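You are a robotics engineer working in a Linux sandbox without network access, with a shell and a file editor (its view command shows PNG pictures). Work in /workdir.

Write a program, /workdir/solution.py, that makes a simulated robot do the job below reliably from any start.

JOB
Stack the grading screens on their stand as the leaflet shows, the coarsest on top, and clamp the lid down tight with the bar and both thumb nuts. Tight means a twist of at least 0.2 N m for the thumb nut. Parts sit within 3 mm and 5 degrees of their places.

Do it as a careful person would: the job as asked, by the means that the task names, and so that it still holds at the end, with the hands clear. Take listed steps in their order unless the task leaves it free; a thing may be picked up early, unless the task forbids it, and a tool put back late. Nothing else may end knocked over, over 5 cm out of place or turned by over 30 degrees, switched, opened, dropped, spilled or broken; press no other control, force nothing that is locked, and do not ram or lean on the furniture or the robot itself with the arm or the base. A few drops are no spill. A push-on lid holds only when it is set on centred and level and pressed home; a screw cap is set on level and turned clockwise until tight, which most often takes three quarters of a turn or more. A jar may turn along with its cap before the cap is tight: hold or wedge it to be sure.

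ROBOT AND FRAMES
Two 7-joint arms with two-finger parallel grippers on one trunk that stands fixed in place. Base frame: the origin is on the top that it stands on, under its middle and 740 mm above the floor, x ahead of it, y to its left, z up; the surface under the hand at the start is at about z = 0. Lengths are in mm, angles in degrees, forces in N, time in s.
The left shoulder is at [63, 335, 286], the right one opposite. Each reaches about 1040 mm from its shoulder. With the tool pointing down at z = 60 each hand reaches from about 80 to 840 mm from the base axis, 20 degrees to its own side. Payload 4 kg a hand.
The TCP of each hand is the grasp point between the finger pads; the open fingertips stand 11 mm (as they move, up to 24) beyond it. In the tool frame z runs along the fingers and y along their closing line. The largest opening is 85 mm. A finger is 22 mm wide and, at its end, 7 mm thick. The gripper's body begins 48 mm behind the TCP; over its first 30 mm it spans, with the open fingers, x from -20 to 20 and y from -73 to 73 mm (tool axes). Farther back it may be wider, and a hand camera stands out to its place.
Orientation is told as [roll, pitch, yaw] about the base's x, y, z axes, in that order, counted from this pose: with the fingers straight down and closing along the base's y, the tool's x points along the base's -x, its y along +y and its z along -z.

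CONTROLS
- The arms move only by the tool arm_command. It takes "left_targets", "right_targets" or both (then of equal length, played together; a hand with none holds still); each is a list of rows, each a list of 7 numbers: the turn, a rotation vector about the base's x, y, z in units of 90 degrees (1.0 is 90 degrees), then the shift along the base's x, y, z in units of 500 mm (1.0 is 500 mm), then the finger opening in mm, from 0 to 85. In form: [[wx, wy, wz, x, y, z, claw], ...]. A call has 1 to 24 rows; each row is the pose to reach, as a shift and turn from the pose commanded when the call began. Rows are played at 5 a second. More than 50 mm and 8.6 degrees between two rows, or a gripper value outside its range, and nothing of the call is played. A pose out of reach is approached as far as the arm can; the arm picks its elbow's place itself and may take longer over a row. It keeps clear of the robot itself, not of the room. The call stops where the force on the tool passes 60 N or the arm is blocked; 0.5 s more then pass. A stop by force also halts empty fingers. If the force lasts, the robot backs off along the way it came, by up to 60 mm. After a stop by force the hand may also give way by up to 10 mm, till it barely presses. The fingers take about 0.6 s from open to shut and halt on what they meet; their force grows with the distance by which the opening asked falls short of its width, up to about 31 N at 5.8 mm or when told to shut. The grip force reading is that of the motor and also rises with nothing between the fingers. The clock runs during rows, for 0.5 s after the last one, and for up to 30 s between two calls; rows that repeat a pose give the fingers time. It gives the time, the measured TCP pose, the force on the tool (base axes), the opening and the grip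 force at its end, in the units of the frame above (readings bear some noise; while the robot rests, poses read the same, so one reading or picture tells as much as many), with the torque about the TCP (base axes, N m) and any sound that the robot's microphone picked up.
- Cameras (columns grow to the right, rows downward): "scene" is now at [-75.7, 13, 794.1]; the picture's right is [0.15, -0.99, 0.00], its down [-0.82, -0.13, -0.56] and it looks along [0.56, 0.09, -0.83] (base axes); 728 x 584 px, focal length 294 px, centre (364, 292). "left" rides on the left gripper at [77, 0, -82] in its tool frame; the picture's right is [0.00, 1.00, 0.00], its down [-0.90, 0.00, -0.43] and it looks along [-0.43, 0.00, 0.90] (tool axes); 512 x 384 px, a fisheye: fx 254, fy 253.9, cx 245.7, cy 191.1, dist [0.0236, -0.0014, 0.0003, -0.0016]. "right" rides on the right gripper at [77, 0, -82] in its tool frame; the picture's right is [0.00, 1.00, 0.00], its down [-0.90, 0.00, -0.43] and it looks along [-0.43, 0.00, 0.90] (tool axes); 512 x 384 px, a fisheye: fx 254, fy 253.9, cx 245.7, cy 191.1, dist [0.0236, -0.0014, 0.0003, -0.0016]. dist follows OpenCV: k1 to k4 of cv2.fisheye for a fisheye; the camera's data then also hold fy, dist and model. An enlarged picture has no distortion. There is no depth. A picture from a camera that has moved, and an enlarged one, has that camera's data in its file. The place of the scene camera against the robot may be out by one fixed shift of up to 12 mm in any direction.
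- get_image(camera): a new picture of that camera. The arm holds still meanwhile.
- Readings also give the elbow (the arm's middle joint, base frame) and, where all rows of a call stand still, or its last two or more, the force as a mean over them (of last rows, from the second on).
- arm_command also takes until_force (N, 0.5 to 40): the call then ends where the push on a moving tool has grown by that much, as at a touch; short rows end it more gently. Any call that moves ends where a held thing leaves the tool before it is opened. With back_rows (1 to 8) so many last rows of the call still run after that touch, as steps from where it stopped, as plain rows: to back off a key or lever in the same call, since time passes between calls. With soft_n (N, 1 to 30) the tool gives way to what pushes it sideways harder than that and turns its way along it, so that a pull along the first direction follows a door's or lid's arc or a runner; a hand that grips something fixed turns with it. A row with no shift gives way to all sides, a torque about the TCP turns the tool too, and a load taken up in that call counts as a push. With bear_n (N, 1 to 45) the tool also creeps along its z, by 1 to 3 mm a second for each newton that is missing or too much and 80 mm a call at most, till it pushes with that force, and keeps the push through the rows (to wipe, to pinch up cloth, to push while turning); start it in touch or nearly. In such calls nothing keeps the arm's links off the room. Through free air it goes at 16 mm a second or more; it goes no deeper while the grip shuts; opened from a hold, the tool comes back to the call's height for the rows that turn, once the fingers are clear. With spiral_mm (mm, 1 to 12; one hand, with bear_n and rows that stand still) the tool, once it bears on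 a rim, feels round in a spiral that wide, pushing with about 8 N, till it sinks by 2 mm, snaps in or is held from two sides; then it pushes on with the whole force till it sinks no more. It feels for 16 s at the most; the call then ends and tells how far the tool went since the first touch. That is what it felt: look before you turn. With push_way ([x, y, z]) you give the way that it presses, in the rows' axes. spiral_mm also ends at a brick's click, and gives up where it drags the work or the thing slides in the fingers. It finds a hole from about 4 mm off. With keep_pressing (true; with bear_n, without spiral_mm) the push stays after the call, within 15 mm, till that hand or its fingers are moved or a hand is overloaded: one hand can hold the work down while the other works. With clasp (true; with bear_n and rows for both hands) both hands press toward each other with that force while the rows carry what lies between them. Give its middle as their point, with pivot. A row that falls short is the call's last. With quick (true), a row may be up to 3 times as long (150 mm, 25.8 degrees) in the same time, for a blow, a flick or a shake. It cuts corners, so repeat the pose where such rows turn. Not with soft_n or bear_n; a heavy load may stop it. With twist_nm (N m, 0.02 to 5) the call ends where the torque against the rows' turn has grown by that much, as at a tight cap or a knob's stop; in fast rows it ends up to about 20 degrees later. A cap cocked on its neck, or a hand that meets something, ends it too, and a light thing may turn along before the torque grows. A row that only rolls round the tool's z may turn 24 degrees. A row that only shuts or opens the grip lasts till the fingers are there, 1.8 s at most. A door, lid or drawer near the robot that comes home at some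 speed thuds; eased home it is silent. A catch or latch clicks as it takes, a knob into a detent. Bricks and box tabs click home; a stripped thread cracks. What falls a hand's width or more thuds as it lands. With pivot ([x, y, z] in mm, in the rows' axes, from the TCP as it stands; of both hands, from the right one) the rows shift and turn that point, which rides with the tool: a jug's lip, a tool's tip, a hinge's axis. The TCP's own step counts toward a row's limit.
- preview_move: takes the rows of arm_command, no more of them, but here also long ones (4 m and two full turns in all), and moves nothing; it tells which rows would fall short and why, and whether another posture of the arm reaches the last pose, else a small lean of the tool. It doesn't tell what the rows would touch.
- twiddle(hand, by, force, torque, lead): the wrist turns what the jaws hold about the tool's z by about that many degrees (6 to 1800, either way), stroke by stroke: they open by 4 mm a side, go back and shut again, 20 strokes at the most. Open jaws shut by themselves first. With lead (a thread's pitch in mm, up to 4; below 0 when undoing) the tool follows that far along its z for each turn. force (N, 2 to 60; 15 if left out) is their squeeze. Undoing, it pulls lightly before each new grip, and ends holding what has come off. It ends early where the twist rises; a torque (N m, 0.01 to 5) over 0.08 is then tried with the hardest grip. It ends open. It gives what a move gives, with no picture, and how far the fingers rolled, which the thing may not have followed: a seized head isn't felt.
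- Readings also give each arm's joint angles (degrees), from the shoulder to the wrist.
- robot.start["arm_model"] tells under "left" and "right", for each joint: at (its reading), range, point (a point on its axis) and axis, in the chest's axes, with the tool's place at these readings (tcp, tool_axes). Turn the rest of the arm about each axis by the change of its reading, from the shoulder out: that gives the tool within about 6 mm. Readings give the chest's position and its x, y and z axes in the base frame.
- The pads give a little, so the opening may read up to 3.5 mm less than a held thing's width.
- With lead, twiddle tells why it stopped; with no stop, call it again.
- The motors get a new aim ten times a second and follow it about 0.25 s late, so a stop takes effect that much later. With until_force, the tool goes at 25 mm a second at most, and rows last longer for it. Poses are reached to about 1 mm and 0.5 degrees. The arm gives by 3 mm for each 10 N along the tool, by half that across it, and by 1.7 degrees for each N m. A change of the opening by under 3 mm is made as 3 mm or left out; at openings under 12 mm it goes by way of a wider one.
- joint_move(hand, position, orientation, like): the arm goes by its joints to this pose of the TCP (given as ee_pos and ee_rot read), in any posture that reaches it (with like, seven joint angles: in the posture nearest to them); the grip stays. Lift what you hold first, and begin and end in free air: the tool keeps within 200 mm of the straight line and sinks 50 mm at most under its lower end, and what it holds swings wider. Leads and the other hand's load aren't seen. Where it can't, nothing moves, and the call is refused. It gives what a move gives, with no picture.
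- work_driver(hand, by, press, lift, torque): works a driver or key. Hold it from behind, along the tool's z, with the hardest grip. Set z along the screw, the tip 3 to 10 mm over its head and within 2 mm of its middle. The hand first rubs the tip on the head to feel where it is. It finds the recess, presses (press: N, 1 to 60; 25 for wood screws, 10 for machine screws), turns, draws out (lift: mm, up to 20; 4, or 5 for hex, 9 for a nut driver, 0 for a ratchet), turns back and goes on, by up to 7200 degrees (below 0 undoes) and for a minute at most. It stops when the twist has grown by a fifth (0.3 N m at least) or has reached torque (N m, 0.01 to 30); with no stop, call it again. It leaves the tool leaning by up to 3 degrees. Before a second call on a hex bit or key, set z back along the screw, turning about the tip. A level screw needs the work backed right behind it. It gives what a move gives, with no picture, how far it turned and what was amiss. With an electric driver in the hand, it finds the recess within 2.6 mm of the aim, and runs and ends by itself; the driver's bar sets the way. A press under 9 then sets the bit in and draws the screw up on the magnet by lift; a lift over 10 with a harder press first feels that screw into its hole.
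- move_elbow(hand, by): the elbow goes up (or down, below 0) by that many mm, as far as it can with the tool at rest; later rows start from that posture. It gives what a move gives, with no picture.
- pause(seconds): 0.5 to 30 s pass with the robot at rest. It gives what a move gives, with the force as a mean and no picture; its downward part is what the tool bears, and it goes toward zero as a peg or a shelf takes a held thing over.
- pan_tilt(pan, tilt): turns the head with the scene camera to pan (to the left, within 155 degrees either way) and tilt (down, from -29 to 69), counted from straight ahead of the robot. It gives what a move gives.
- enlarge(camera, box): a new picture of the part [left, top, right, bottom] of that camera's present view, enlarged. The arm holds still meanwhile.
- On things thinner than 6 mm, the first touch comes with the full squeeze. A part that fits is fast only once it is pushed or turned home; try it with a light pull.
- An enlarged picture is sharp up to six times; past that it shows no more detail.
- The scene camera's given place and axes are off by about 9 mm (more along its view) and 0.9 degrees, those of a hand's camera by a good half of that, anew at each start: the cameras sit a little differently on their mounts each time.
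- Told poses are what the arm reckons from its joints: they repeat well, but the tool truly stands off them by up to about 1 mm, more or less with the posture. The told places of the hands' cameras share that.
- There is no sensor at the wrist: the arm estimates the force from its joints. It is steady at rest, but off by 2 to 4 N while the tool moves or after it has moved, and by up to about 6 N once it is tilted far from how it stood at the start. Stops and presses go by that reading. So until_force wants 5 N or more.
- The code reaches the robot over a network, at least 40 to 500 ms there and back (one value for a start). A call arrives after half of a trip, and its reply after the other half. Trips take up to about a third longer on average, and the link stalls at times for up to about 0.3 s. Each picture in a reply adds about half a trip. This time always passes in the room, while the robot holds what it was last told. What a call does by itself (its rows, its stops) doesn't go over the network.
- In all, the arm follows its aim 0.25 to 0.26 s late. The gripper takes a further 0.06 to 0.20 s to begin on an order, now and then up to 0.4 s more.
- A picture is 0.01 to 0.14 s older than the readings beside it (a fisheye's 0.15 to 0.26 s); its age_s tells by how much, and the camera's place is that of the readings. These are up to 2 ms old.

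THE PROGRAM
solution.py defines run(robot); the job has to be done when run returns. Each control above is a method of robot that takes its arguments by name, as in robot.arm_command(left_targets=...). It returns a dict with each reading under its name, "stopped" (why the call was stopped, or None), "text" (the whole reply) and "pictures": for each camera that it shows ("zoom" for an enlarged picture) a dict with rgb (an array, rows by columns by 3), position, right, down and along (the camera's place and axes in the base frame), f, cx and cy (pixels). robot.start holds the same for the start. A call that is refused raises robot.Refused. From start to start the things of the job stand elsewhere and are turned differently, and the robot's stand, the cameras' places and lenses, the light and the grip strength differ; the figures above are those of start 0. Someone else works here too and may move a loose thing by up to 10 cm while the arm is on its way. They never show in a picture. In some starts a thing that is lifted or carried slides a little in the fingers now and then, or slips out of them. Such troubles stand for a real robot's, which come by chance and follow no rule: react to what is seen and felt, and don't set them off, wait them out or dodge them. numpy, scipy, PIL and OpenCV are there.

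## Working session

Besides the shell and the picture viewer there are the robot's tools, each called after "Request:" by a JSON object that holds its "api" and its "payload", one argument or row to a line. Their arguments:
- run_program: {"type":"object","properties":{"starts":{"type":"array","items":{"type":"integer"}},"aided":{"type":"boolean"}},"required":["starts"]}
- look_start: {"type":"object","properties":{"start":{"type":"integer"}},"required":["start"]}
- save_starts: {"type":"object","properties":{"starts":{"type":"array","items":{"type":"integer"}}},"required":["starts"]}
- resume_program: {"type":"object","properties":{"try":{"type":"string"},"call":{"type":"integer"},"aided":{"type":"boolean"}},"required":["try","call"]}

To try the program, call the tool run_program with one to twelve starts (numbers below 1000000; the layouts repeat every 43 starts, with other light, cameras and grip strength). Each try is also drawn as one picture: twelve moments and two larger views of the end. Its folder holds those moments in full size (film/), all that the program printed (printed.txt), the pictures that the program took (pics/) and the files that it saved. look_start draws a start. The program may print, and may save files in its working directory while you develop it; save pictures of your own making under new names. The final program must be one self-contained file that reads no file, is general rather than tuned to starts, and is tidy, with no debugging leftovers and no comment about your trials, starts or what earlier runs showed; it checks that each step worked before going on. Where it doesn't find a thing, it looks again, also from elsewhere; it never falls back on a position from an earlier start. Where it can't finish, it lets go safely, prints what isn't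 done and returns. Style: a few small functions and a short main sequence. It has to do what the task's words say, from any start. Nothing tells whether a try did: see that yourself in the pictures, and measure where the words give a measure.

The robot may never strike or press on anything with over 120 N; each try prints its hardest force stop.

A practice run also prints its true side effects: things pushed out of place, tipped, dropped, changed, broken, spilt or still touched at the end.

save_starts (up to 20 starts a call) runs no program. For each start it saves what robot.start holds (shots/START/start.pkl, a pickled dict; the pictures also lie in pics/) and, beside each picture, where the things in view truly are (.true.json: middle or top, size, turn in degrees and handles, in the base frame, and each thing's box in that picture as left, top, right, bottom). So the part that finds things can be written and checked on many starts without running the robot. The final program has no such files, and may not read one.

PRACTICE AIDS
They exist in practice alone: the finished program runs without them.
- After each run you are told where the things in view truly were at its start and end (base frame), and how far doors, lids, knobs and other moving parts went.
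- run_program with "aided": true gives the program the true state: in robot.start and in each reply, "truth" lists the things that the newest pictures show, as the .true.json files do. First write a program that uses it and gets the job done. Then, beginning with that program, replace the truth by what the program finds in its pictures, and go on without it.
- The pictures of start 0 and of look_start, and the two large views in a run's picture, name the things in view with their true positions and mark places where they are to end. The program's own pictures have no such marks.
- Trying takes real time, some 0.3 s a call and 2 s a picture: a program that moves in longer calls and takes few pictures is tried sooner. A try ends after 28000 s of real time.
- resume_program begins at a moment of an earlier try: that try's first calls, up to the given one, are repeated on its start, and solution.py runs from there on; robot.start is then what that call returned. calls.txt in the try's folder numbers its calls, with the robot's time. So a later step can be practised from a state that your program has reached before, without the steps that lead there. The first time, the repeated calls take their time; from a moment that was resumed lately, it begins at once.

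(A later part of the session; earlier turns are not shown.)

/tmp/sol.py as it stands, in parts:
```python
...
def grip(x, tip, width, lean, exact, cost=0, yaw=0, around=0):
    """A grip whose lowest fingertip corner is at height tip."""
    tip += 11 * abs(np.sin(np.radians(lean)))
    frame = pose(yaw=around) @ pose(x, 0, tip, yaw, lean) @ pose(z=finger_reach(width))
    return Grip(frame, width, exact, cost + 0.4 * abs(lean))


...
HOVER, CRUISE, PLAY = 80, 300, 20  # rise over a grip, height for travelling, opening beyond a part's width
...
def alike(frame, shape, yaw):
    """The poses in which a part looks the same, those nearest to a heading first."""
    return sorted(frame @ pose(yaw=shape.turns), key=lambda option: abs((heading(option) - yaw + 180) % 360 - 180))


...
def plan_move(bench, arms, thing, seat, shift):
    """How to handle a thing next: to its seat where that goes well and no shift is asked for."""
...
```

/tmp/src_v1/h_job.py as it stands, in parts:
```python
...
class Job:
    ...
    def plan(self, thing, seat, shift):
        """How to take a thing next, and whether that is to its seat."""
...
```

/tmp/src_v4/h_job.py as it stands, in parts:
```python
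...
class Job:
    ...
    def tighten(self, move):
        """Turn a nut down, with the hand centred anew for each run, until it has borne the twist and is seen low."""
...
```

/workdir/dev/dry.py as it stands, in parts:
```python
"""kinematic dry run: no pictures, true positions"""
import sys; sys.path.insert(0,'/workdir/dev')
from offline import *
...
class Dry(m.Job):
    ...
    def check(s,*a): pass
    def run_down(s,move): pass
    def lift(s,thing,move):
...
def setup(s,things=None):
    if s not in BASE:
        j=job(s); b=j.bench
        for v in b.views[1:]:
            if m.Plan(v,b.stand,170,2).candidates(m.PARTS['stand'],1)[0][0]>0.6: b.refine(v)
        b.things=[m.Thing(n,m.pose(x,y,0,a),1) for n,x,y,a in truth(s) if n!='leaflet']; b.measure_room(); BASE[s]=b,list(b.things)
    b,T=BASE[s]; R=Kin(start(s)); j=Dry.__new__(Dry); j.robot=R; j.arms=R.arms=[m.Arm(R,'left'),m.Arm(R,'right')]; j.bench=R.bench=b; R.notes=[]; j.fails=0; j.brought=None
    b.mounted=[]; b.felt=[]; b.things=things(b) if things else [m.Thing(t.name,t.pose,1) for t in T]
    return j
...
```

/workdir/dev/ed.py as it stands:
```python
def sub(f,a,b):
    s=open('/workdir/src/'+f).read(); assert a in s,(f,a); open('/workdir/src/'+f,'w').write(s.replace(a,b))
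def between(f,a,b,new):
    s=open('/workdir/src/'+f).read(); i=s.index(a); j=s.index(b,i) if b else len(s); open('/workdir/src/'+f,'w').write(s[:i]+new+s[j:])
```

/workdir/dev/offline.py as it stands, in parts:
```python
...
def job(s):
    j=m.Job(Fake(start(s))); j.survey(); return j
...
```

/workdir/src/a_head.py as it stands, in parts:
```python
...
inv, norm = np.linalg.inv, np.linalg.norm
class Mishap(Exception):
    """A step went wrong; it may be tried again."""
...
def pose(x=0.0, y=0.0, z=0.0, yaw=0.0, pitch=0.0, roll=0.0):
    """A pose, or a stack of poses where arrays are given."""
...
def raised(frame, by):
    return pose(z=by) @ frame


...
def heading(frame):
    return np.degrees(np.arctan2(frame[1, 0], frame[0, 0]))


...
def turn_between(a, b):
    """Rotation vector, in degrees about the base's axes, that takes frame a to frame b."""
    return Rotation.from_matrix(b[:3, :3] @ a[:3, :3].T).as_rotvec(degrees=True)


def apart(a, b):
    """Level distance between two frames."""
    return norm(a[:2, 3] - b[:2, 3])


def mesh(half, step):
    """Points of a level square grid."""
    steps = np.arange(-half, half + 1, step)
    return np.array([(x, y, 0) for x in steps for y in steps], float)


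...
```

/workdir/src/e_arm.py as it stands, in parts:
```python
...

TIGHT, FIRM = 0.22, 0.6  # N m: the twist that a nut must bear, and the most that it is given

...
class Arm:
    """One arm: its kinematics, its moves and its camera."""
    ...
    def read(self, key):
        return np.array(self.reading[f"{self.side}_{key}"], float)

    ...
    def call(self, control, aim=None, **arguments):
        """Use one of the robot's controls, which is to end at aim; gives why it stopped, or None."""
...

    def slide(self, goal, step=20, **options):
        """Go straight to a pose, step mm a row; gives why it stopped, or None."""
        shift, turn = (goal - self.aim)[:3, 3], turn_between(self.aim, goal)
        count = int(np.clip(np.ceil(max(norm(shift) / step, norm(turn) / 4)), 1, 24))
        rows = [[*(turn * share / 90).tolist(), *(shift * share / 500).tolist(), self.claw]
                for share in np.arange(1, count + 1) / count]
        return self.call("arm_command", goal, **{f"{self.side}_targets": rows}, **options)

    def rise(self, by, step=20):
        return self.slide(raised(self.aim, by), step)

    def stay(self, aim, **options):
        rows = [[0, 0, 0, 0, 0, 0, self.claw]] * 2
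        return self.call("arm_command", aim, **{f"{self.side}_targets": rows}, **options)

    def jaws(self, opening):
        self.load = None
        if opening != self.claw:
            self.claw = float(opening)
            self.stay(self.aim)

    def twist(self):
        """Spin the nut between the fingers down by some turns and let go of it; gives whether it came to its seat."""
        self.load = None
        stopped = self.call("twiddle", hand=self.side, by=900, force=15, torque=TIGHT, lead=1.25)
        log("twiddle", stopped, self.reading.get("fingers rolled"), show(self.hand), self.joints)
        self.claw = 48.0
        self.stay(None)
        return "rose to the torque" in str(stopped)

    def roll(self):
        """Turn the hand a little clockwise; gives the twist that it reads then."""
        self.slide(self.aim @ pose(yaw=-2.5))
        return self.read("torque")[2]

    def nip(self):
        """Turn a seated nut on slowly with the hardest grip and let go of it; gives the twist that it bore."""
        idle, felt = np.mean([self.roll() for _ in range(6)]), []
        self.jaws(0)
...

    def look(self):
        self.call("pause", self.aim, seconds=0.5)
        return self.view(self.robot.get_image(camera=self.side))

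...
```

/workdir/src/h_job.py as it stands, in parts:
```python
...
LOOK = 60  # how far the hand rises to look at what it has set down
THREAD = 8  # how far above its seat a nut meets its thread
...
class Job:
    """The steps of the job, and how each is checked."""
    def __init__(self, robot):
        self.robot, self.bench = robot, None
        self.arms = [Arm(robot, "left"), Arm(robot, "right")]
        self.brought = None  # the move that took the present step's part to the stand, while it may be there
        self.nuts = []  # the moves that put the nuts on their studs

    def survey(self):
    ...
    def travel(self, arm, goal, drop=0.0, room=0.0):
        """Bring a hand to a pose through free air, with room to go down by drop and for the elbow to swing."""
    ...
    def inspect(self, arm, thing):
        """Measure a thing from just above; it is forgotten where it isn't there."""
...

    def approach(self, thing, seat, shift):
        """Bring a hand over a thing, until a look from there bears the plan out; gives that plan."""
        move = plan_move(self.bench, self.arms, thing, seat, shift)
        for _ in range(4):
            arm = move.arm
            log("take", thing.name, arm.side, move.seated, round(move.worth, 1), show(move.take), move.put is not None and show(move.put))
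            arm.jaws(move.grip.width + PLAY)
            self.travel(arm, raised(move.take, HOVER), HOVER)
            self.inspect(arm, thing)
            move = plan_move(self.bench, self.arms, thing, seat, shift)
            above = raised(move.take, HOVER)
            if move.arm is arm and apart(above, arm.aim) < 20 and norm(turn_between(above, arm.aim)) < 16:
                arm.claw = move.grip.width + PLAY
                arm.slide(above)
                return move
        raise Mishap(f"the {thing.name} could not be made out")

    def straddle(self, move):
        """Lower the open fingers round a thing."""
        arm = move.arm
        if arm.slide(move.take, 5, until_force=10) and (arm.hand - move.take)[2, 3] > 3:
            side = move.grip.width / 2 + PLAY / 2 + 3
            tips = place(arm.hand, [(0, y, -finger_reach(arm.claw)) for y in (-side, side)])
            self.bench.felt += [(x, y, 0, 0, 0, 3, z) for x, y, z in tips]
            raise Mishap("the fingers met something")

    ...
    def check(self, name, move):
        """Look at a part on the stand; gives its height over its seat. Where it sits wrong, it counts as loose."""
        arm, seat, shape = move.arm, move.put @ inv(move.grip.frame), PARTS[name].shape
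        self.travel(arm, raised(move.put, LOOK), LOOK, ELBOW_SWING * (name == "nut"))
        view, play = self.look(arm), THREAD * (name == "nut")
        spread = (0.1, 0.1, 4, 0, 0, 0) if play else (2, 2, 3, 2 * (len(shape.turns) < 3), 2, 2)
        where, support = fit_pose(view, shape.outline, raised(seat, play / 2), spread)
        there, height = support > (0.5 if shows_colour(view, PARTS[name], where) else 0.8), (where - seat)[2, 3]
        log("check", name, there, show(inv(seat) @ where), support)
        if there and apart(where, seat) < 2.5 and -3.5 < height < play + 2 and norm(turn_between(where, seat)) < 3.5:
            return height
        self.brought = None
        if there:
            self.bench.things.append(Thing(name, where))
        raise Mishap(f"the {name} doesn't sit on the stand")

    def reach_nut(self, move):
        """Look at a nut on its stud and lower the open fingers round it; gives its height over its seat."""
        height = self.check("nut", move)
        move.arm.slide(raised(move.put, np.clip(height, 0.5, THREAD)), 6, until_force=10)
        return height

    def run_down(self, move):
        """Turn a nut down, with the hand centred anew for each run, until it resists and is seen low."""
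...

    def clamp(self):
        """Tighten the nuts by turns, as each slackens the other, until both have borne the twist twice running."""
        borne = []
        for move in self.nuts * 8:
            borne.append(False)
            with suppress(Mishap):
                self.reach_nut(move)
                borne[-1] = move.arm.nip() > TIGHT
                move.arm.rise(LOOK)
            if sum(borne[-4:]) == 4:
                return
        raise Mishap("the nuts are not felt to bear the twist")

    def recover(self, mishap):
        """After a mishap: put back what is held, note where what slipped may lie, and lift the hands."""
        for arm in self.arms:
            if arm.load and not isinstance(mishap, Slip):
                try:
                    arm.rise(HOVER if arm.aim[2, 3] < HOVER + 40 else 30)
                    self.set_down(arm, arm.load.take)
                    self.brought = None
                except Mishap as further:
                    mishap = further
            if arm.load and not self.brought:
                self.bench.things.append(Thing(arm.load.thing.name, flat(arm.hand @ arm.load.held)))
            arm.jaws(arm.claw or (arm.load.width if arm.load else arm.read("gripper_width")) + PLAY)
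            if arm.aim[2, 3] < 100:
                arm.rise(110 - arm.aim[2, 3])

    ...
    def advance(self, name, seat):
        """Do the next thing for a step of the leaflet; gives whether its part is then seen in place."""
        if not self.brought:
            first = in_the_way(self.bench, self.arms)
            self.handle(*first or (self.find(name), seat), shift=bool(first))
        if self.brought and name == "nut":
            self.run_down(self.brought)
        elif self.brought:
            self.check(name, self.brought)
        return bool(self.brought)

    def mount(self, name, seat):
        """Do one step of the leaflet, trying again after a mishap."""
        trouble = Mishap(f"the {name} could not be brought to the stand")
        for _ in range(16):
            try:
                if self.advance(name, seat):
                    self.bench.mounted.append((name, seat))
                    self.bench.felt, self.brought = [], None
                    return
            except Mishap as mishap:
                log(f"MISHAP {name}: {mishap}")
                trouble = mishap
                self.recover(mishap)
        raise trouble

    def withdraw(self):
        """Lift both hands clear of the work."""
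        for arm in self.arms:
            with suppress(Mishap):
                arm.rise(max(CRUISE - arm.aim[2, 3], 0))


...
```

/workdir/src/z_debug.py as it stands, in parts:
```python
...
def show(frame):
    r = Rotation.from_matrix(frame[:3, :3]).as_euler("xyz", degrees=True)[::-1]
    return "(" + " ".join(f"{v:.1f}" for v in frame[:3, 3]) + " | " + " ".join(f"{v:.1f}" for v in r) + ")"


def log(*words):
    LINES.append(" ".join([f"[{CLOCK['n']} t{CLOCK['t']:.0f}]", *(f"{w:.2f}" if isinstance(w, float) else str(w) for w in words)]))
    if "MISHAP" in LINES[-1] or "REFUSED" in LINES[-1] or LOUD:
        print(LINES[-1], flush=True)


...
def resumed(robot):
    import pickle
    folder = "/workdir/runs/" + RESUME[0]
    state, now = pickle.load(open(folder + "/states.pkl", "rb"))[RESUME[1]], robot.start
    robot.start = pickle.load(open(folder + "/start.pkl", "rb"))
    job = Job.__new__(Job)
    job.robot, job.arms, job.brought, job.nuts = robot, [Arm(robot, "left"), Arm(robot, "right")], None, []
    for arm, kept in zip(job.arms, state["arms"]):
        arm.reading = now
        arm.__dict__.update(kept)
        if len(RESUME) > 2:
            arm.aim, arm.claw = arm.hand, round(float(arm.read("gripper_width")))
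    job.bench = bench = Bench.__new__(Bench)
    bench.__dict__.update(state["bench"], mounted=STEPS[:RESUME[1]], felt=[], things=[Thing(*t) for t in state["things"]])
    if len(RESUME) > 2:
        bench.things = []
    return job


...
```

```bash
cd /workdir; python dev/sumup.py 031 | cut -c1-220; grep nip runs/031_start17/log.txt | sed -n 1,6p | cut -d']' -f2| cut -c1-170; for x in "94 nut" "96 bar" "100 blue"; do set -- $x; echo == $1; grep -B9 "could not be made out" runs/031_start$1/log.txt | cut -c1-150; done; grep -B3 -A6 "fingers met" runs/031_start1/log.txt | cut -c1-150
```

```text
031_start1 [439 t1281] cal 0.95 0.97 tight 0.27/0.31/0.33/0.23 down -0.3 1.3 insp 0.84 chk 1.1 shift 1
031_start17 [905 t1692] cal 0.96 0.92 tight 0.33/0.31/0.20/0.34/0.26/0.08/0.29/0.17/0.28/0.19/0.26/0.21/0.31/0.23/0.30/0.06 down -0.9 1.3 insp 0.8 chk 0.8 shift 3
031_start93 [426 t1123] cal 0.95 tight 0.42/0.57/0.54/0.53 down -0.1 1.3 insp 0.84 chk 1.9 shift 2
031_start94 [516 t1335] cal 0.96 0.97 tight 0.43/0.34/0.29/0.33 down -1.4 1.4 insp 0.75 chk 0.9 shift 2
031_start95 [417 t1003] cal 0.97 0.97 tight 0.35/0.33/0.38/0.40 down -0.6 1.1 insp 0.87 chk 1.2 shift 0
031_start96 [470 t1189] cal 0.96 0.96 tight 0.36/0.33/0.32/0.39 down -1.2 1.6 insp 0.84 chk 1.4 shift 2
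031_start97 [431 t1173] cal 0.94 0.96 tight 0.47/0.35/0.64/0.53 down -0.2 1.3 insp 0.89 chk 0.9 shift 1
031_start98 [426 t1066] cal 0.96 0.98 tight 0.60/0.56/0.57/0.53 down -0.6 1.5 insp 0.74 chk 1.0 shift 1
031_start99 [438 t1081] cal 0.96 0.95 tight 0.56/0.57/0.50/0.49 down -0.9 1.0 insp 0.86 chk 1.7 shift 0
031_start100 [488 t1198] cal 0.97 0.95 tight 0.42/0.39/0.43/0.39 down -0.8 1.2 insp 0.88 chk 1.3 shift 2
031_start101 [444 t1195] cal 0.95 tight 0.49/0.52/0.38/0.38 down -0.3 1.6 insp 0.8 chk 1.5 shift 1
031_start102 [461 t1166] cal 0.96 0.97 tight 0.43/0.25/0.39/0.41 down -0.3 1.2 insp 0.82 chk 1.1 shift 1
 nip 0.33 0.05 0.05 [ 0.09 -0.11 -0.   -0.04  0.06  0.01  0.22  0.31  0.37  0.24  0.31  0.21  0.23  0.1   0.08  0.06 -0.02 -0.    0.05  0.14
 nip 0.31 0.37 0.13 [ 0.12  0.2   0.2   0.16  0.24  0.19  0.1   0.24  0.36  0.33  0.2   0.14  0.08  0.07 -0.   -0.14 -0.12 -0.22 -0.19 -0.  
 nip 0.20 0.01 -0.09 [ 0.12  0.14  0.12  0.07  0.07 -0.03  0.01  0.14  0.17  0.17  0.2   0.15  0.12  0.2   0.2   0.07  0.1   0.07 -0.14  0.1 
 nip 0.34 0.29 0.37 [0.27 0.25 0.31 0.29 0.29 0.2  0.09 0.19 0.34 0.34 0.34 0.28 0.26 0.27 0.17 0.16 0.09 0.09 0.01 0.2 
 nip 0.26 0.06 0.00 [ 0.1   0.14  0.02  0.08  0.07  0.05 -0.07  0.11  0.26  0.33  0.19  0.18  0.06  0.1   0.02  0.05  0.13  0.07  0.04  0.1 
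 nip 0.08 0.52 0.24 [ 0.14  0.11 -0.   -0.01 -0.13 -0.12 -0.19 -0.08 -0.06 -0.   -0.04 -0.12 -0.06 -0.05 -0.01 -0.07 -0.14 -0.12 -0.14 -0.12
== 94
[241 t560] STEP 7 nut
[241 t560] take nut right False -4.80 (285.0 -101.9 27.0 | 120.0 -10.0 0.0) (296.1 -123.3 27.0 | 90.0 -10.0 0.0)
[249 t575] inspect nut True (284.4 -99.0 0.1 | -0.0 0.0 0.0) 0.95 1.00 False
[249 t575] take nut left False -5.00 (282.1 -101.3 27.0 | 45.0 -10.0 0.0) (293.3 -121.7 27.0 | 30.0 -10.0 0.0)
[256 t590] inspect nut True (283.3 -99.5 -0.3 | 0.0 0.0 0.0) 0.89 0.90 False
[256 t590] take nut right False -4.20 (285.0 -102.3 26.7 | 120.0 -10.0 0.0) (296.1 -123.3 27.0 | 90.0 -10.0 0.0)
[262 t604] inspect nut True (284.1 -98.9 0.1 | 0.0 0.0 0.0) 0.95 1.00 False
[262 t604] take nut left False -5.00 (281.8 -101.3 27.0 | 45.0 -10.0 0.0) (293.3 -121.7 27.0 | 30.0 -10.0 0.0)
[268 t618] inspect nut True (283.3 -99.5 -0.3 | 0.0 0.0 0.0) 0.89 0.95 False
[268 t618] MISHAP nut: the nut could not be made out
== 96
[181 t388] STEP 6 bar
[181 t388] take bar left False -6.80 (467.0 85.4 25.4 | -12.0 0.0 0.0) (479.5 118.6 25.4 | -120.0 0.0 0.0)
[186 t405] inspect bar True (509.9 73.1 -0.7 | 165.6 -0.0 -0.0) 0.79 0.98 False
[186 t405] take bar right True -17.30 (502.4 75.0 27.0 | 165.6 20.0 -0.0) (296.9 32.0 197.6 | -90.1 20.0 -0.0)
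[192 t418] inspect bar True (511.1 73.0 -0.1 | 165.4 0.0 0.0) 0.76 0.98 False
[192 t418] take bar left False -6.80 (467.6 84.3 25.2 | 165.4 0.0 0.0) (479.5 118.6 25.4 | 60.0 0.0 0.0)
[197 t435] inspect bar True (509.4 72.9 -0.7 | 165.6 0.0 0.0) 0.77 0.98 False
[197 t435] take bar right True -16.80 (501.8 74.9 27.0 | 165.6 20.0 0.0) (296.9 32.0 197.6 | -90.1 20.0 -0.0)
[202 t446] inspect bar True (511.0 73.2 -0.1 | 165.3 -0.0 0.0) 0.76 0.98 False
[202 t446] MISHAP bar: the bar could not be made out
== 100
[64 t165] STEP 1 blue screen
[64 t165] take blue screen left True -1.70 (323.8 185.9 27.5 | -4.0 0.0 0.0) (274.9 -10.0 69.5 | 179.9 -0.0 0.0)
[69 t186] inspect blue screen True (250.7 193.1 0.1 | -5.6 -0.0 -0.0) 0.94 0.96 False
[69 t186] take blue screen right True -1.90 (321.4 186.1 27.5 | -5.6 -0.0 -0.0) (275.0 -10.2 69.6 | 180.0 0.0 -0.0)
[74 t203] inspect blue screen True (251.5 193.0 0.1 | -5.5 -0.0 -0.0) 0.94 0.97 False
[74 t203] take blue screen left True -1.80 (322.2 186.3 27.6 | -5.5 -0.0 -0.0) (274.9 -10.0 69.5 | 179.9 -0.0 0.0)
[79 t214] inspect blue screen True (250.9 193.1 0.1 | -5.7 -0.0 -0.0) 0.93 0.96 False
[79 t214] take blue screen right True -1.90 (321.6 186.1 27.5 | -5.7 -0.0 -0.0) (275.0 -10.2 69.6 | 180.0 0.0 -0.0)
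[84 t224] inspect blue screen True (251.5 192.9 0.1 | -5.5 -0.0 -0.0) 0.95 0.97 False
[84 t224] MISHAP blue screen: the blue screen could not be made out
[113 t301] STEP 3 yellow screen
[113 t301] take yellow screen left True -0.10 (606.2 111.1 27.5 | 130.0 0.0 0.0) (274.9 -9.8 121.8 | -179.8 -0.0 0.0)
[116 t310] inspect yellow screen True (654.1 57.6 0.3 | 132.6 -0.0 0.0) 0.97 0.97 False
[118 t316] MISHAP yellow screen: the fingers met something
[119 t318] take yellow screen left False -8.00 (604.2 59.7 38.3 | -92.4 0.0 -0.0) (580.4 226.9 38.0 | 135.0 0.0 0.0)
[123 t331] inspect yellow screen True (589.9 51.3 0.3 | 132.9 0.0 0.0) 0.80 0.90 False
[123 t331] take yellow screen left True -0.10 (541.5 103.3 27.8 | 132.9 0.0 0.0) (274.9 -9.8 121.8 | -179.8 -0.0 0.0)
[127 t343] inspect yellow screen True (590.0 51.9 0.3 | 132.2 -0.0 0.0) 0.95 0.96 False
[130 t351] gripped 20.10 (-0.0 0.3 0.1 | 0.1 0.0 -0.2)
[137 t368] hold (0.2 0.1 0.2 | -0.1 -0.5 0.0) 0.95
```

```bash
cd /workdir; python - <<'E'
import sys; sys.path.insert(0,'/workdir/dev')
from ed import *
between('e_arm.py','    def twist(self','    def look(self','''    def twist(self):
        """Spin the nut between the fingers down by some turns and let go of it; gives whether it bore the twist."""
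        self.load = None
        stopped = self.call("twiddle", hand=self.side, by=900, force=15, torque=TIGHT, lead=1.25)
        log("twiddle", stopped, self.reading.get("fingers rolled"), show(self.hand), self.joints)
        self.claw = 48.0
        self.stay(None)
        return "rose to the torque" in str(stopped)

    def nip(self):
        """Turn a seated nut on slowly with the hardest grip, till it is firm or the fingers slide on it."""
        self.jaws(0)
        for _ in range(20):
            if self.slide(self.aim @ pose(yaw=-2.5), twist_nm=FIRM): break
        self.jaws(48)

''')
sub('e_arm.py','''        for _ in range(20):
            if self.slide(self.aim @ pose(yaw=-2.5), twist_nm=FIRM): break
''','''        stopped = self.slide(self.aim @ pose(yaw=-60), angle=2.5, twist_nm=FIRM)
        log("nip", bool(stopped), show(self.hand))
''')
sub('e_arm.py','TIGHT, FIRM = 0.22, 0.6 ','TIGHT, FIRM = 0.22, 0.7 ')
sub('e_arm.py','''    def slide(self, goal, step=20, **options):
        """Go straight to a pose, step mm a row; gives why it stopped, or None."""''','''    def slide(self, goal, step=20, angle=4, **options):
        """Go straight to a pose, step mm or angle degrees a row; gives why it stopped, or None."""''')
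sub('e_arm.py','norm(turn) / 4)','norm(turn) / angle)')
between('h_job.py','    def reach_nut(self','    def recover(self','''    def tighten(self, move):
        """Turn a nut down, with the hand centred anew for each run, until it bears the twist and is seen low."""
        arm, borne = move.arm, False
        for _ in range(7):
            height = self.check("nut", move)
            seated = borne and height < 3
            arm.slide(raised(move.put, np.clip(height, 0.5, THREAD)), 6, until_force=10)
            borne = arm.nip() if seated else arm.twist()
            arm.rise(LOOK)
            if seated:
                return
        raise Mishap("the nut doesn't get tight")

''')
sub('h_job.py','self.run_down(self.brought)','self.tighten(self.brought)')
sub('h_job.py','''        self.nuts = []  # the moves that put the nuts on their studs
''','''        self.done = []  # the moves that took the earlier steps' parts there
''')
sub('h_job.py','''                    self.bench.mounted.append((name, seat))
''','''                    self.bench.mounted.append((name, seat))
                    self.done.append(self.brought)
''')
sub('h_job.py','''    def withdraw(self):''','''    def clamp(self):
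        """Go over both nuts twice more, by turns: tightening one slackens the other."""
        for _ in range(4):
            self.brought = self.done.pop(-2)
            self.mount(*self.bench.mounted.pop(-2))

    def withdraw(self):''')
between('h_job.py','    def approach(self','    def straddle','''    def approach(self, thing, seat, shift):
        """Bring a hand over a thing, until a look from there bears the plan out; gives that plan."""
        move = plan_move(self.bench, self.arms, thing, seat, shift)
        for attempt in range(4):
            arm, before = move.arm, thing.pose
            log("take", thing.name, arm.side, move.seated, round(move.worth, 1), show(move.take), move.put is not None and show(move.put))
            arm.jaws(move.grip.width + PLAY)
            self.travel(arm, raised(move.take, HOVER), HOVER)
            self.inspect(arm, thing)
            take = alike(thing.pose, thing.shape, heading(before))[0] @ inv(before) @ move.take
            if attempt and near(take, move.take, 4, 4):
                move = move._replace(take=take)
            else:
                move = plan_move(self.bench, self.arms, thing, seat, shift)
            if move.arm is arm and near(move.take, arm.aim, 20, 16):
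                arm.claw = move.grip.width + PLAY
                arm.slide(raised(move.take, HOVER))
                return move
        raise Mishap(f"the {thing.name} could not be made out")

''')
sub('h_job.py','if there and apart(where, seat) < 2.5 and -3.5 < height < play + 2 and norm(turn_between(where, seat)) < 3.5:','if there and near(where, seat, 2.5, 3.5) and -3.5 < height < play + 2:')
sub('a_head.py','''def mesh(half''','''def near(a, b, distance, angle):
    return apart(a, b) < distance and norm(turn_between(a, b)) < angle


def mesh(half''')
sub('z_debug.py','job.nuts = robot','job.done = robot')
E
sed -i 's/def run_down(s,move): pass/def tighten(s,move): pass/; s/j.brought=None$/j.brought=None; j.done=[]/' dev/dry.py
cat > dev/x_probe.py <<'E'


def nut_yaw(job, arm):
    r = job.robot.get_image(camera=arm.side)
    return [t["yaw"] for t in r["truth"] if "nut" in t["name"] and t["centre"][2] > 100 and np.hypot(*(np.array(t["centre"][:2]) - arm.aim[:2, 3])) < 20][0]


real_nip, real_twist, real_clamp = Arm.nip, Arm.twist, Job.clamp


def clamp(job):
    out = []

    def watched(real, tag):
        def f(arm):
            y0 = nut_yaw(job, arm)
            result = real(arm)
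            out.append(f"{tag}{(y0 - nut_yaw(job, arm) + 180) % 360 - 180:.0f}")
            return result
        return f
    Arm.nip, Arm.twist = watched(real_nip, "n"), watched(real_twist, " t")
    try:
        real_clamp(job)
        for move in job.done[-2:]:
            arm = move.arm
            job.check("nut", move)
            arm.slide(raised(move.put, 0.5), 6, until_force=10)
            y0 = nut_yaw(job, arm)
            arm.jaws(0)
            moved = (y0 - nut_yaw(job, arm) + 180) % 360 - 180
            out.append(f"| grip {arm.read('gripper_force')} shut {moved:.0f}")
            for _ in range(16):
                arm.slide(arm.aim @ pose(yaw=-2.5))
            out.append(f"rolled {(y0 - nut_yaw(job, arm) + 180) % 360 - 180:.0f}")
            arm.jaws(48)
            arm.rise(LOOK)
    finally:
        print(*out)


Job.clamp = clamp
E
dev/build.sh dev/x_probe.py; OMP_NUM_THREADS=1 python dev/dry.py 0 | cut -c1-250
```

```text
0 cpu8 t376 gap(10, '0r') self85 6bar:l SHIFT w-11 l10
```

Request:
{"api": "run_program", "payload": {
  "starts": [1,17,94,96,100,54,103,104],
  "aided": true
}}

```text
start 1: the program ran to its end; ended at 1348 s after 442 calls; force stops 0; side effects: none; picture: runs/032_start1/film.png
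truly, at the start (base frame, mm): catch pan middle [458.0, -221.0, 16.0], turned -93.0 degrees; blue grading screen middle [319.0, 195.0, 16.0], turned 66.0 degrees; green grading screen middle [302.0, -377.0, 16.0], turned 95.0 degrees; yellow grading screen middle [642.0, 70.0, 16.0], turned -137.0 degrees; red grading screen middle [219.0, -195.0, 16.0], turned 62.0 degrees; screen lid middle [311.0, 350.0, 12.0], turned -175.0 degrees; clamp bar middle [171.0, 28.0, 7.0], turned -47.0 degrees; thumb nut middle [450.0, 125.0, 7.0], turned -28.0 degrees; thumb nut middle [423.0, -314.0, 7.0], turned 44.0 degrees; grading leaflet middle [640.0, -250.0, 133.0], turned -90.0 degrees
truly, at the end (base frame, mm): catch pan middle [329.0, -10.0, 32.0], turned -90.0 degrees; blue grading screen middle [329.0, -10.0, 58.0], turned -90.0 degrees; green grading screen middle [329.0, -10.0, 84.0], turned -90.0 degrees; yellow grading screen middle [328.0, -10.0, 110.0], turned -90.0 degrees; red grading screen middle [328.0, -10.0, 136.0], turned -90.0 degrees; screen lid middle [346.0, -11.0, 158.0], turned -145.0 degrees; clamp bar middle [346.0, -10.0, 177.0], turned -90.0 degrees; thumb nut middle [346.0, 64.0, 191.0], turned -122.0 degrees; thumb nut middle [346.0, -84.0, 191.0], turned 130.0 degrees; grading leaflet middle [640.0, -250.0, 133.0], turned -90.0 degrees; scrap tray middle [306.0, 490.0, 11.0], turned -90.0 degrees
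 t9 n0  t0 n0  t0 n0  t0 n0 | grip 21.5 shut 0 rolled 0 | grip 21.9 shut 0 rolled 1

start 17: the program ran to its end; ended at 1314 s after 488 calls; force stops 0; side effects: none; picture: runs/032_start17/film.png
truly, at the start (base frame, mm): catch pan middle [442.0, -269.0, 16.0], turned -76.0 degrees; blue grading screen middle [255.0, 189.0, 16.0], turned 113.0 degrees; green grading screen middle [219.0, 6.0, 16.0], turned 152.0 degrees; yellow grading screen middle [559.0, 195.0, 16.0], turned -106.0 degrees; red grading screen middle [258.0, -239.0, 16.0], turned -155.0 degrees; screen lid middle [243.0, 350.0, 12.0], turned 78.0 degrees; clamp bar middle [478.0, -41.0, 7.0], turned -88.0 degrees; thumb nut middle [414.0, 254.0, 7.0], turned 87.0 degrees; thumb nut middle [370.0, -453.0, 7.0], turned 69.0 degrees; grading leaflet middle [643.0, -254.0, 133.0], turned -92.0 degrees
truly, at the end (base frame, mm): catch pan middle [329.0, -10.0, 32.0], turned -90.0 degrees; blue grading screen middle [329.0, -10.0, 58.0], turned -90.0 degrees; green grading screen middle [329.0, -10.0, 84.0], turned -90.0 degrees; yellow grading screen middle [329.0, -10.0, 110.0], turned -90.0 degrees; red grading screen middle [329.0, -10.0, 136.0], turned -90.0 degrees; screen lid middle [346.0, -10.0, 158.0], turned -176.0 degrees; clamp bar middle [346.0, -10.0, 177.0], turned 90.0 degrees; thumb nut middle [346.0, 64.0, 191.0], turned -7.0 degrees; thumb nut middle [346.0, -84.0, 191.0], turned -38.0 degrees; grading leaflet middle [643.0, -254.0, 133.0], turned -92.0 degrees; scrap tray middle [306.0, 490.0, 11.0], turned -90.0 degrees
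 t9 n0  t-2 n3  t0 n0  t0 n0 | grip 23.1 shut 0 rolled 1 | grip 23.3 shut 0 rolled 1

start 94: the program ran to its end; ended at 1407 s after 494 calls; force stops 0; side effects: none; picture: runs/032_start94/film.png
truly, at the start (base frame, mm): catch pan middle [408.0, -195.0, 16.0], turned -90.0 degrees; blue grading screen middle [176.0, 165.0, 16.0], turned 5.0 degrees; green grading screen middle [239.0, -278.0, 16.0], turned 112.0 degrees; yellow grading screen middle [486.0, 204.0, 16.0], turned -67.0 degrees; red grading screen middle [148.0, -63.0, 16.0], turned 159.0 degrees; screen lid middle [198.0, 389.0, 12.0], turned -98.0 degrees; clamp bar middle [508.0, 63.0, 7.0], turned 170.0 degrees; thumb nut middle [335.0, 367.0, 7.0], turned -104.0 degrees; thumb nut middle [284.0, -99.0, 7.0], turned 176.0 degrees; grading leaflet middle [597.0, -208.0, 133.0], turned -91.0 degrees
truly, at the end (base frame, mm): catch pan middle [278.0, 40.0, 32.0], turned -90.0 degrees; blue grading screen middle [278.0, 40.0, 58.0], turned -90.0 degrees; green grading screen middle [278.0, 40.0, 84.0], turned -90.0 degrees; yellow grading screen middle [279.0, 40.0, 110.0], turned -90.0 degrees; red grading screen middle [279.0, 40.0, 136.0], turned -90.0 degrees; screen lid middle [295.0, 41.0, 158.0], turned -53.0 degrees; clamp bar middle [295.0, 40.0, 177.0], turned 90.0 degrees; thumb nut middle [296.0, 114.0, 191.0], turned 26.0 degrees; thumb nut middle [296.0, -34.0, 191.0], turned -155.0 degrees; grading leaflet middle [597.0, -208.0, 133.0], turned -91.0 degrees; scrap tray middle [256.0, 540.0, 11.0], turned -90.0 degrees
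[97 t255] MISHAP green screen: the green screen slipped out of the fingers
[263 t609] MISHAP nut: the nut slipped out of the fingers
 t8 n1  t2 n1  t-2 n1  t0 n0 | grip 24.5 shut 0 rolled 0 | grip 24.7 shut 0 rolled 0

start 96: the program ran to its end; ended at 1224 s after 452 calls; force stops 0; side effects: none; picture: runs/032_start96/film.png
truly, at the start (base frame, mm): catch pan middle [403.0, -160.0, 16.0], turned -95.0 degrees; blue grading screen middle [127.0, 124.0, 16.0], turned 142.0 degrees; green grading screen middle [229.0, -317.0, 16.0], turned -69.0 degrees; yellow grading screen middle [503.0, 236.0, 16.0], turned 64.0 degrees; red grading screen middle [174.0, -135.0, 16.0], turned -106.0 degrees; screen lid middle [374.0, 400.0, 12.0], turned -173.0 degrees; clamp bar middle [510.0, 74.0, 7.0], turned 165.0 degrees; thumb nut middle [311.0, 232.0, 7.0], turned -7.0 degrees; thumb nut middle [423.0, -386.0, 7.0], turned 129.0 degrees; grading leaflet middle [595.0, -195.0, 133.0], turned -89.0 degrees
truly, at the end (base frame, mm): catch pan middle [279.0, 40.0, 32.0], turned -90.0 degrees; blue grading screen middle [280.0, 40.0, 58.0], turned -90.0 degrees; green grading screen middle [280.0, 40.0, 84.0], turned -90.0 degrees; yellow grading screen middle [280.0, 40.0, 110.0], turned -90.0 degrees; red grading screen middle [279.0, 40.0, 136.0], turned -89.0 degrees; screen lid middle [296.0, 41.0, 158.0], turned 157.0 degrees; clamp bar middle [296.0, 40.0, 177.0], turned -91.0 degrees; thumb nut middle [296.0, 114.0, 191.0], turned -103.0 degrees; thumb nut middle [296.0, -34.0, 191.0], turned 17.0 degrees; scrap tray middle [256.0, 540.0, 11.0], turned -90.0 degrees; grading leaflet middle [595.0, -195.0, 133.0], turned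 -89.0 degrees; burr nut middle [226.0, 720.0, 7.0], turned -90.0 degrees; hopper lid middle [416.0, 680.0, 14.0], turned -90.0 degrees
 t6 n3  t0 n0  t0 n1  t0 n0 | grip 29.7 shut 0 rolled 1 | grip 29.4 shut 0 rolled 1

start 100: the program ran to its end; ended at 1319 s after 498 calls; force stops 0; side effects: none; picture: runs/032_start100/film.png
truly, at the start (base frame, mm): catch pan middle [427.0, -275.0, 16.0], turned 9.0 degrees; blue grading screen middle [268.0, 191.0, 16.0], turned 85.0 degrees; green grading screen middle [268.0, -325.0, 16.0], turned 157.0 degrees; yellow grading screen middle [526.0, 211.0, 16.0], turned -27.0 degrees; red grading screen middle [161.0, -4.0, 16.0], turned -153.0 degrees; screen lid middle [305.0, 335.0, 12.0], turned 103.0 degrees; clamp bar middle [473.0, -64.0, 7.0], turned -97.0 degrees; thumb nut middle [408.0, 148.0, 7.0], turned 171.0 degrees; thumb nut middle [319.0, -158.0, 7.0], turned 103.0 degrees; grading leaflet middle [620.0, -246.0, 133.0], turned -91.0 degrees
truly, at the end (base frame, mm): catch pan middle [329.0, -9.0, 32.0], turned -90.0 degrees; blue grading screen middle [328.0, -10.0, 58.0], turned -90.0 degrees; green grading screen middle [329.0, -10.0, 84.0], turned -90.0 degrees; yellow grading screen middle [329.0, -10.0, 110.0], turned -90.0 degrees; red grading screen middle [329.0, -10.0, 136.0], turned -90.0 degrees; screen lid middle [346.0, -10.0, 158.0], turned 134.0 degrees; clamp bar middle [345.0, -10.0, 177.0], turned 90.0 degrees; thumb nut middle [346.0, 64.0, 191.0], turned 74.0 degrees; thumb nut middle [346.0, -84.0, 191.0], turned -115.0 degrees; grading leaflet middle [620.0, -246.0, 133.0], turned -91.0 degrees
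[73 t196] MISHAP blue screen: the blue screen slipped out of the fingers
[130 t311] MISHAP yellow screen: the yellow screen slipped out of the fingers
[164 t370] MISHAP red screen: the fingers missed the red screen
 t4 n5  t1 n0  t0 n1  t0 n0 | grip 29.3 shut 0 rolled 0 | grip 29.5 shut 0 rolled 1

start 54: the program ran to its end; ended at 1281 s after 466 calls; force stops 0; side effects: none; picture: runs/032_start54/film.png
truly, at the start (base frame, mm): catch pan middle [459.0, -195.0, 16.0], turned -90.0 degrees; blue grading screen middle [281.0, 168.0, 16.0], turned -96.0 degrees; green grading screen middle [229.0, -307.0, 16.0], turned -51.0 degrees; yellow grading screen middle [523.0, 222.0, 16.0], turned 41.0 degrees; red grading screen middle [183.0, -72.0, 16.0], turned -106.0 degrees; screen lid middle [254.0, 311.0, 12.0], turned -89.0 degrees; clamp bar middle [534.0, 32.0, 7.0], turned -18.0 degrees; thumb nut middle [399.0, 181.0, 7.0], turned -73.0 degrees; thumb nut middle [326.0, -141.0, 7.0], turned -141.0 degrees; grading leaflet middle [640.0, -250.0, 133.0], turned -90.0 degrees
truly, at the end (base frame, mm): catch pan middle [329.0, -11.0, 32.0], turned -90.0 degrees; blue grading screen middle [328.0, -10.0, 58.0], turned -90.0 degrees; green grading screen middle [329.0, -10.0, 84.0], turned -90.0 degrees; yellow grading screen middle [330.0, -10.0, 110.0], turned -90.0 degrees; red grading screen middle [330.0, -10.0, 136.0], turned -90.0 degrees; screen lid middle [346.0, -10.0, 158.0], turned -119.0 degrees; clamp bar middle [346.0, -11.0, 177.0], turned -91.0 degrees; thumb nut middle [346.0, -84.0, 191.0], turned -144.0 degrees; thumb nut middle [346.0, 64.0, 191.0], turned -102.0 degrees; grading leaflet middle [640.0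, -250.0, 133.0], turned -90.0 degrees
 t1 n7  t0 n1  t0 n0  t0 n0 | grip 44.3 shut 0 rolled 1 | grip 44.2 shut 0 rolled 1

start 103: the program ran to its end; ended at 1285 s after 500 calls; force stops 0; side effects: none; picture: runs/032_start103/film.png
truly, at the start (base frame, mm): catch pan middle [442.0, -269.0, 16.0], turned -76.0 degrees; blue grading screen middle [255.0, 189.0, 16.0], turned 113.0 degrees; green grading screen middle [219.0, 6.0, 16.0], turned 152.0 degrees; yellow grading screen middle [559.0, 195.0, 16.0], turned -106.0 degrees; red grading screen middle [258.0, -239.0, 16.0], turned -155.0 degrees; screen lid middle [243.0, 350.0, 12.0], turned 78.0 degrees; clamp bar middle [478.0, -41.0, 7.0], turned -88.0 degrees; thumb nut middle [414.0, 254.0, 7.0], turned 87.0 degrees; thumb nut middle [370.0, -453.0, 7.0], turned 69.0 degrees; grading leaflet middle [643.0, -254.0, 133.0], turned -92.0 degrees
truly, at the end (base frame, mm): catch pan middle [329.0, -10.0, 32.0], turned -90.0 degrees; blue grading screen middle [328.0, -11.0, 58.0], turned -89.0 degrees; green grading screen middle [328.0, -10.0, 84.0], turned -90.0 degrees; yellow grading screen middle [328.0, -10.0, 110.0], turned -90.0 degrees; red grading screen middle [329.0, -10.0, 136.0], turned -90.0 degrees; screen lid middle [346.0, -9.0, 158.0], turned 123.0 degrees; clamp bar middle [346.0, -10.0, 177.0], turned -91.0 degrees; thumb nut middle [346.0, 64.0, 191.0], turned 141.0 degrees; thumb nut middle [346.0, -84.0, 191.0], turned -38.0 degrees; grading leaflet middle [643.0, -254.0, 133.0], turned -92.0 degrees; scrap tray middle [306.0, 490.0, 11.0], turned -90.0 degrees
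[111 t263] MISHAP green screen: the fingers missed the green screen
 t8 n0  t0 n1  t0 n1  t0 n0 | grip 30.2 shut 0 rolled 0 | grip 29.8 shut 0 rolled 0

start 104: the program ran to its end; ended at 1296 s after 450 calls; force stops 0; side effects: none; picture: runs/032_start104/film.png
truly, at the start (base frame, mm): catch pan middle [826.0, -546.0, 16.0], turned 53.0 degrees; blue grading screen middle [310.0, -403.0, 16.0], turned 70.0 degrees; green grading screen middle [575.0, -712.0, 16.0], turned -45.0 degrees; yellow grading screen middle [548.0, 29.0, 16.0], turned 157.0 degrees; red grading screen middle [660.0, -483.0, 16.0], turned -36.0 degrees; screen lid middle [211.0, -178.0, 12.0], turned -108.0 degrees; clamp bar middle [596.0, -128.0, 7.0], turned -116.0 degrees; thumb nut middle [384.0, -202.0, 7.0], turned -42.0 degrees; thumb nut middle [482.0, -464.0, 7.0], turned 102.0 degrees; worn ring burr middle [407.0, 223.0, 11.0], turned -45.0 degrees
truly, at the end (base frame, mm): catch pan middle [523.0, -340.0, 32.0], turned -45.0 degrees; blue grading screen middle [522.0, -341.0, 58.0], turned -45.0 degrees; green grading screen middle [522.0, -341.0, 84.0], turned -45.0 degrees; yellow grading screen middle [522.0, -341.0, 110.0], turned -45.0 degrees; red grading screen middle [521.0, -341.0, 136.0], turned -45.0 degrees; screen lid middle [533.0, -329.0, 158.0], turned -137.0 degrees; clamp bar middle [534.0, -328.0, 177.0], turned 135.0 degrees; thumb nut middle [587.0, -380.0, 191.0], turned 10.0 degrees; thumb nut middle [482.0, -276.0, 191.0], turned -174.0 degrees; grading leaflet middle [904.0, -302.0, 133.0], turned -45.0 degrees
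[43 t139] MISHAP pan: the pan slipped out of the fingers
[133 t360] MISHAP yellow screen: the fingers missed the yellow screen
 t9 n0  t0 n0  t0 n0  t0 n0 | grip 27.1 shut 0 rolled 0 | grip 26.9 shut 0 rolled 1
```

```bash
cd /workdir; ls; wc -l src/*; cat dev/final.sh
```

```text
dev
mont.py
pics
runs
shots
solution.py
src
start0
  104 src/a_head.py
   87 src/b_parts.py
  166 src/c_view.py
   71 src/d_fit.py
  191 src/e_arm.py
  149 src/f_bench.py
  192 src/g_motion.py
  335 src/h_job.py
   93 src/z_debug.py
 1388 total
#!/bin/bash
# final.sh: the tidy file, without the debugging part and the log lines
cd /workdir; cat src/[a-h]_*.py | grep -vE '^\s*log\(' > solution.py; python -c "import solution"; python -m pyflakes solution.py 2>/dev/null; wc -l solution.py; grep -nE 'log\(|show\(' solution.py
```

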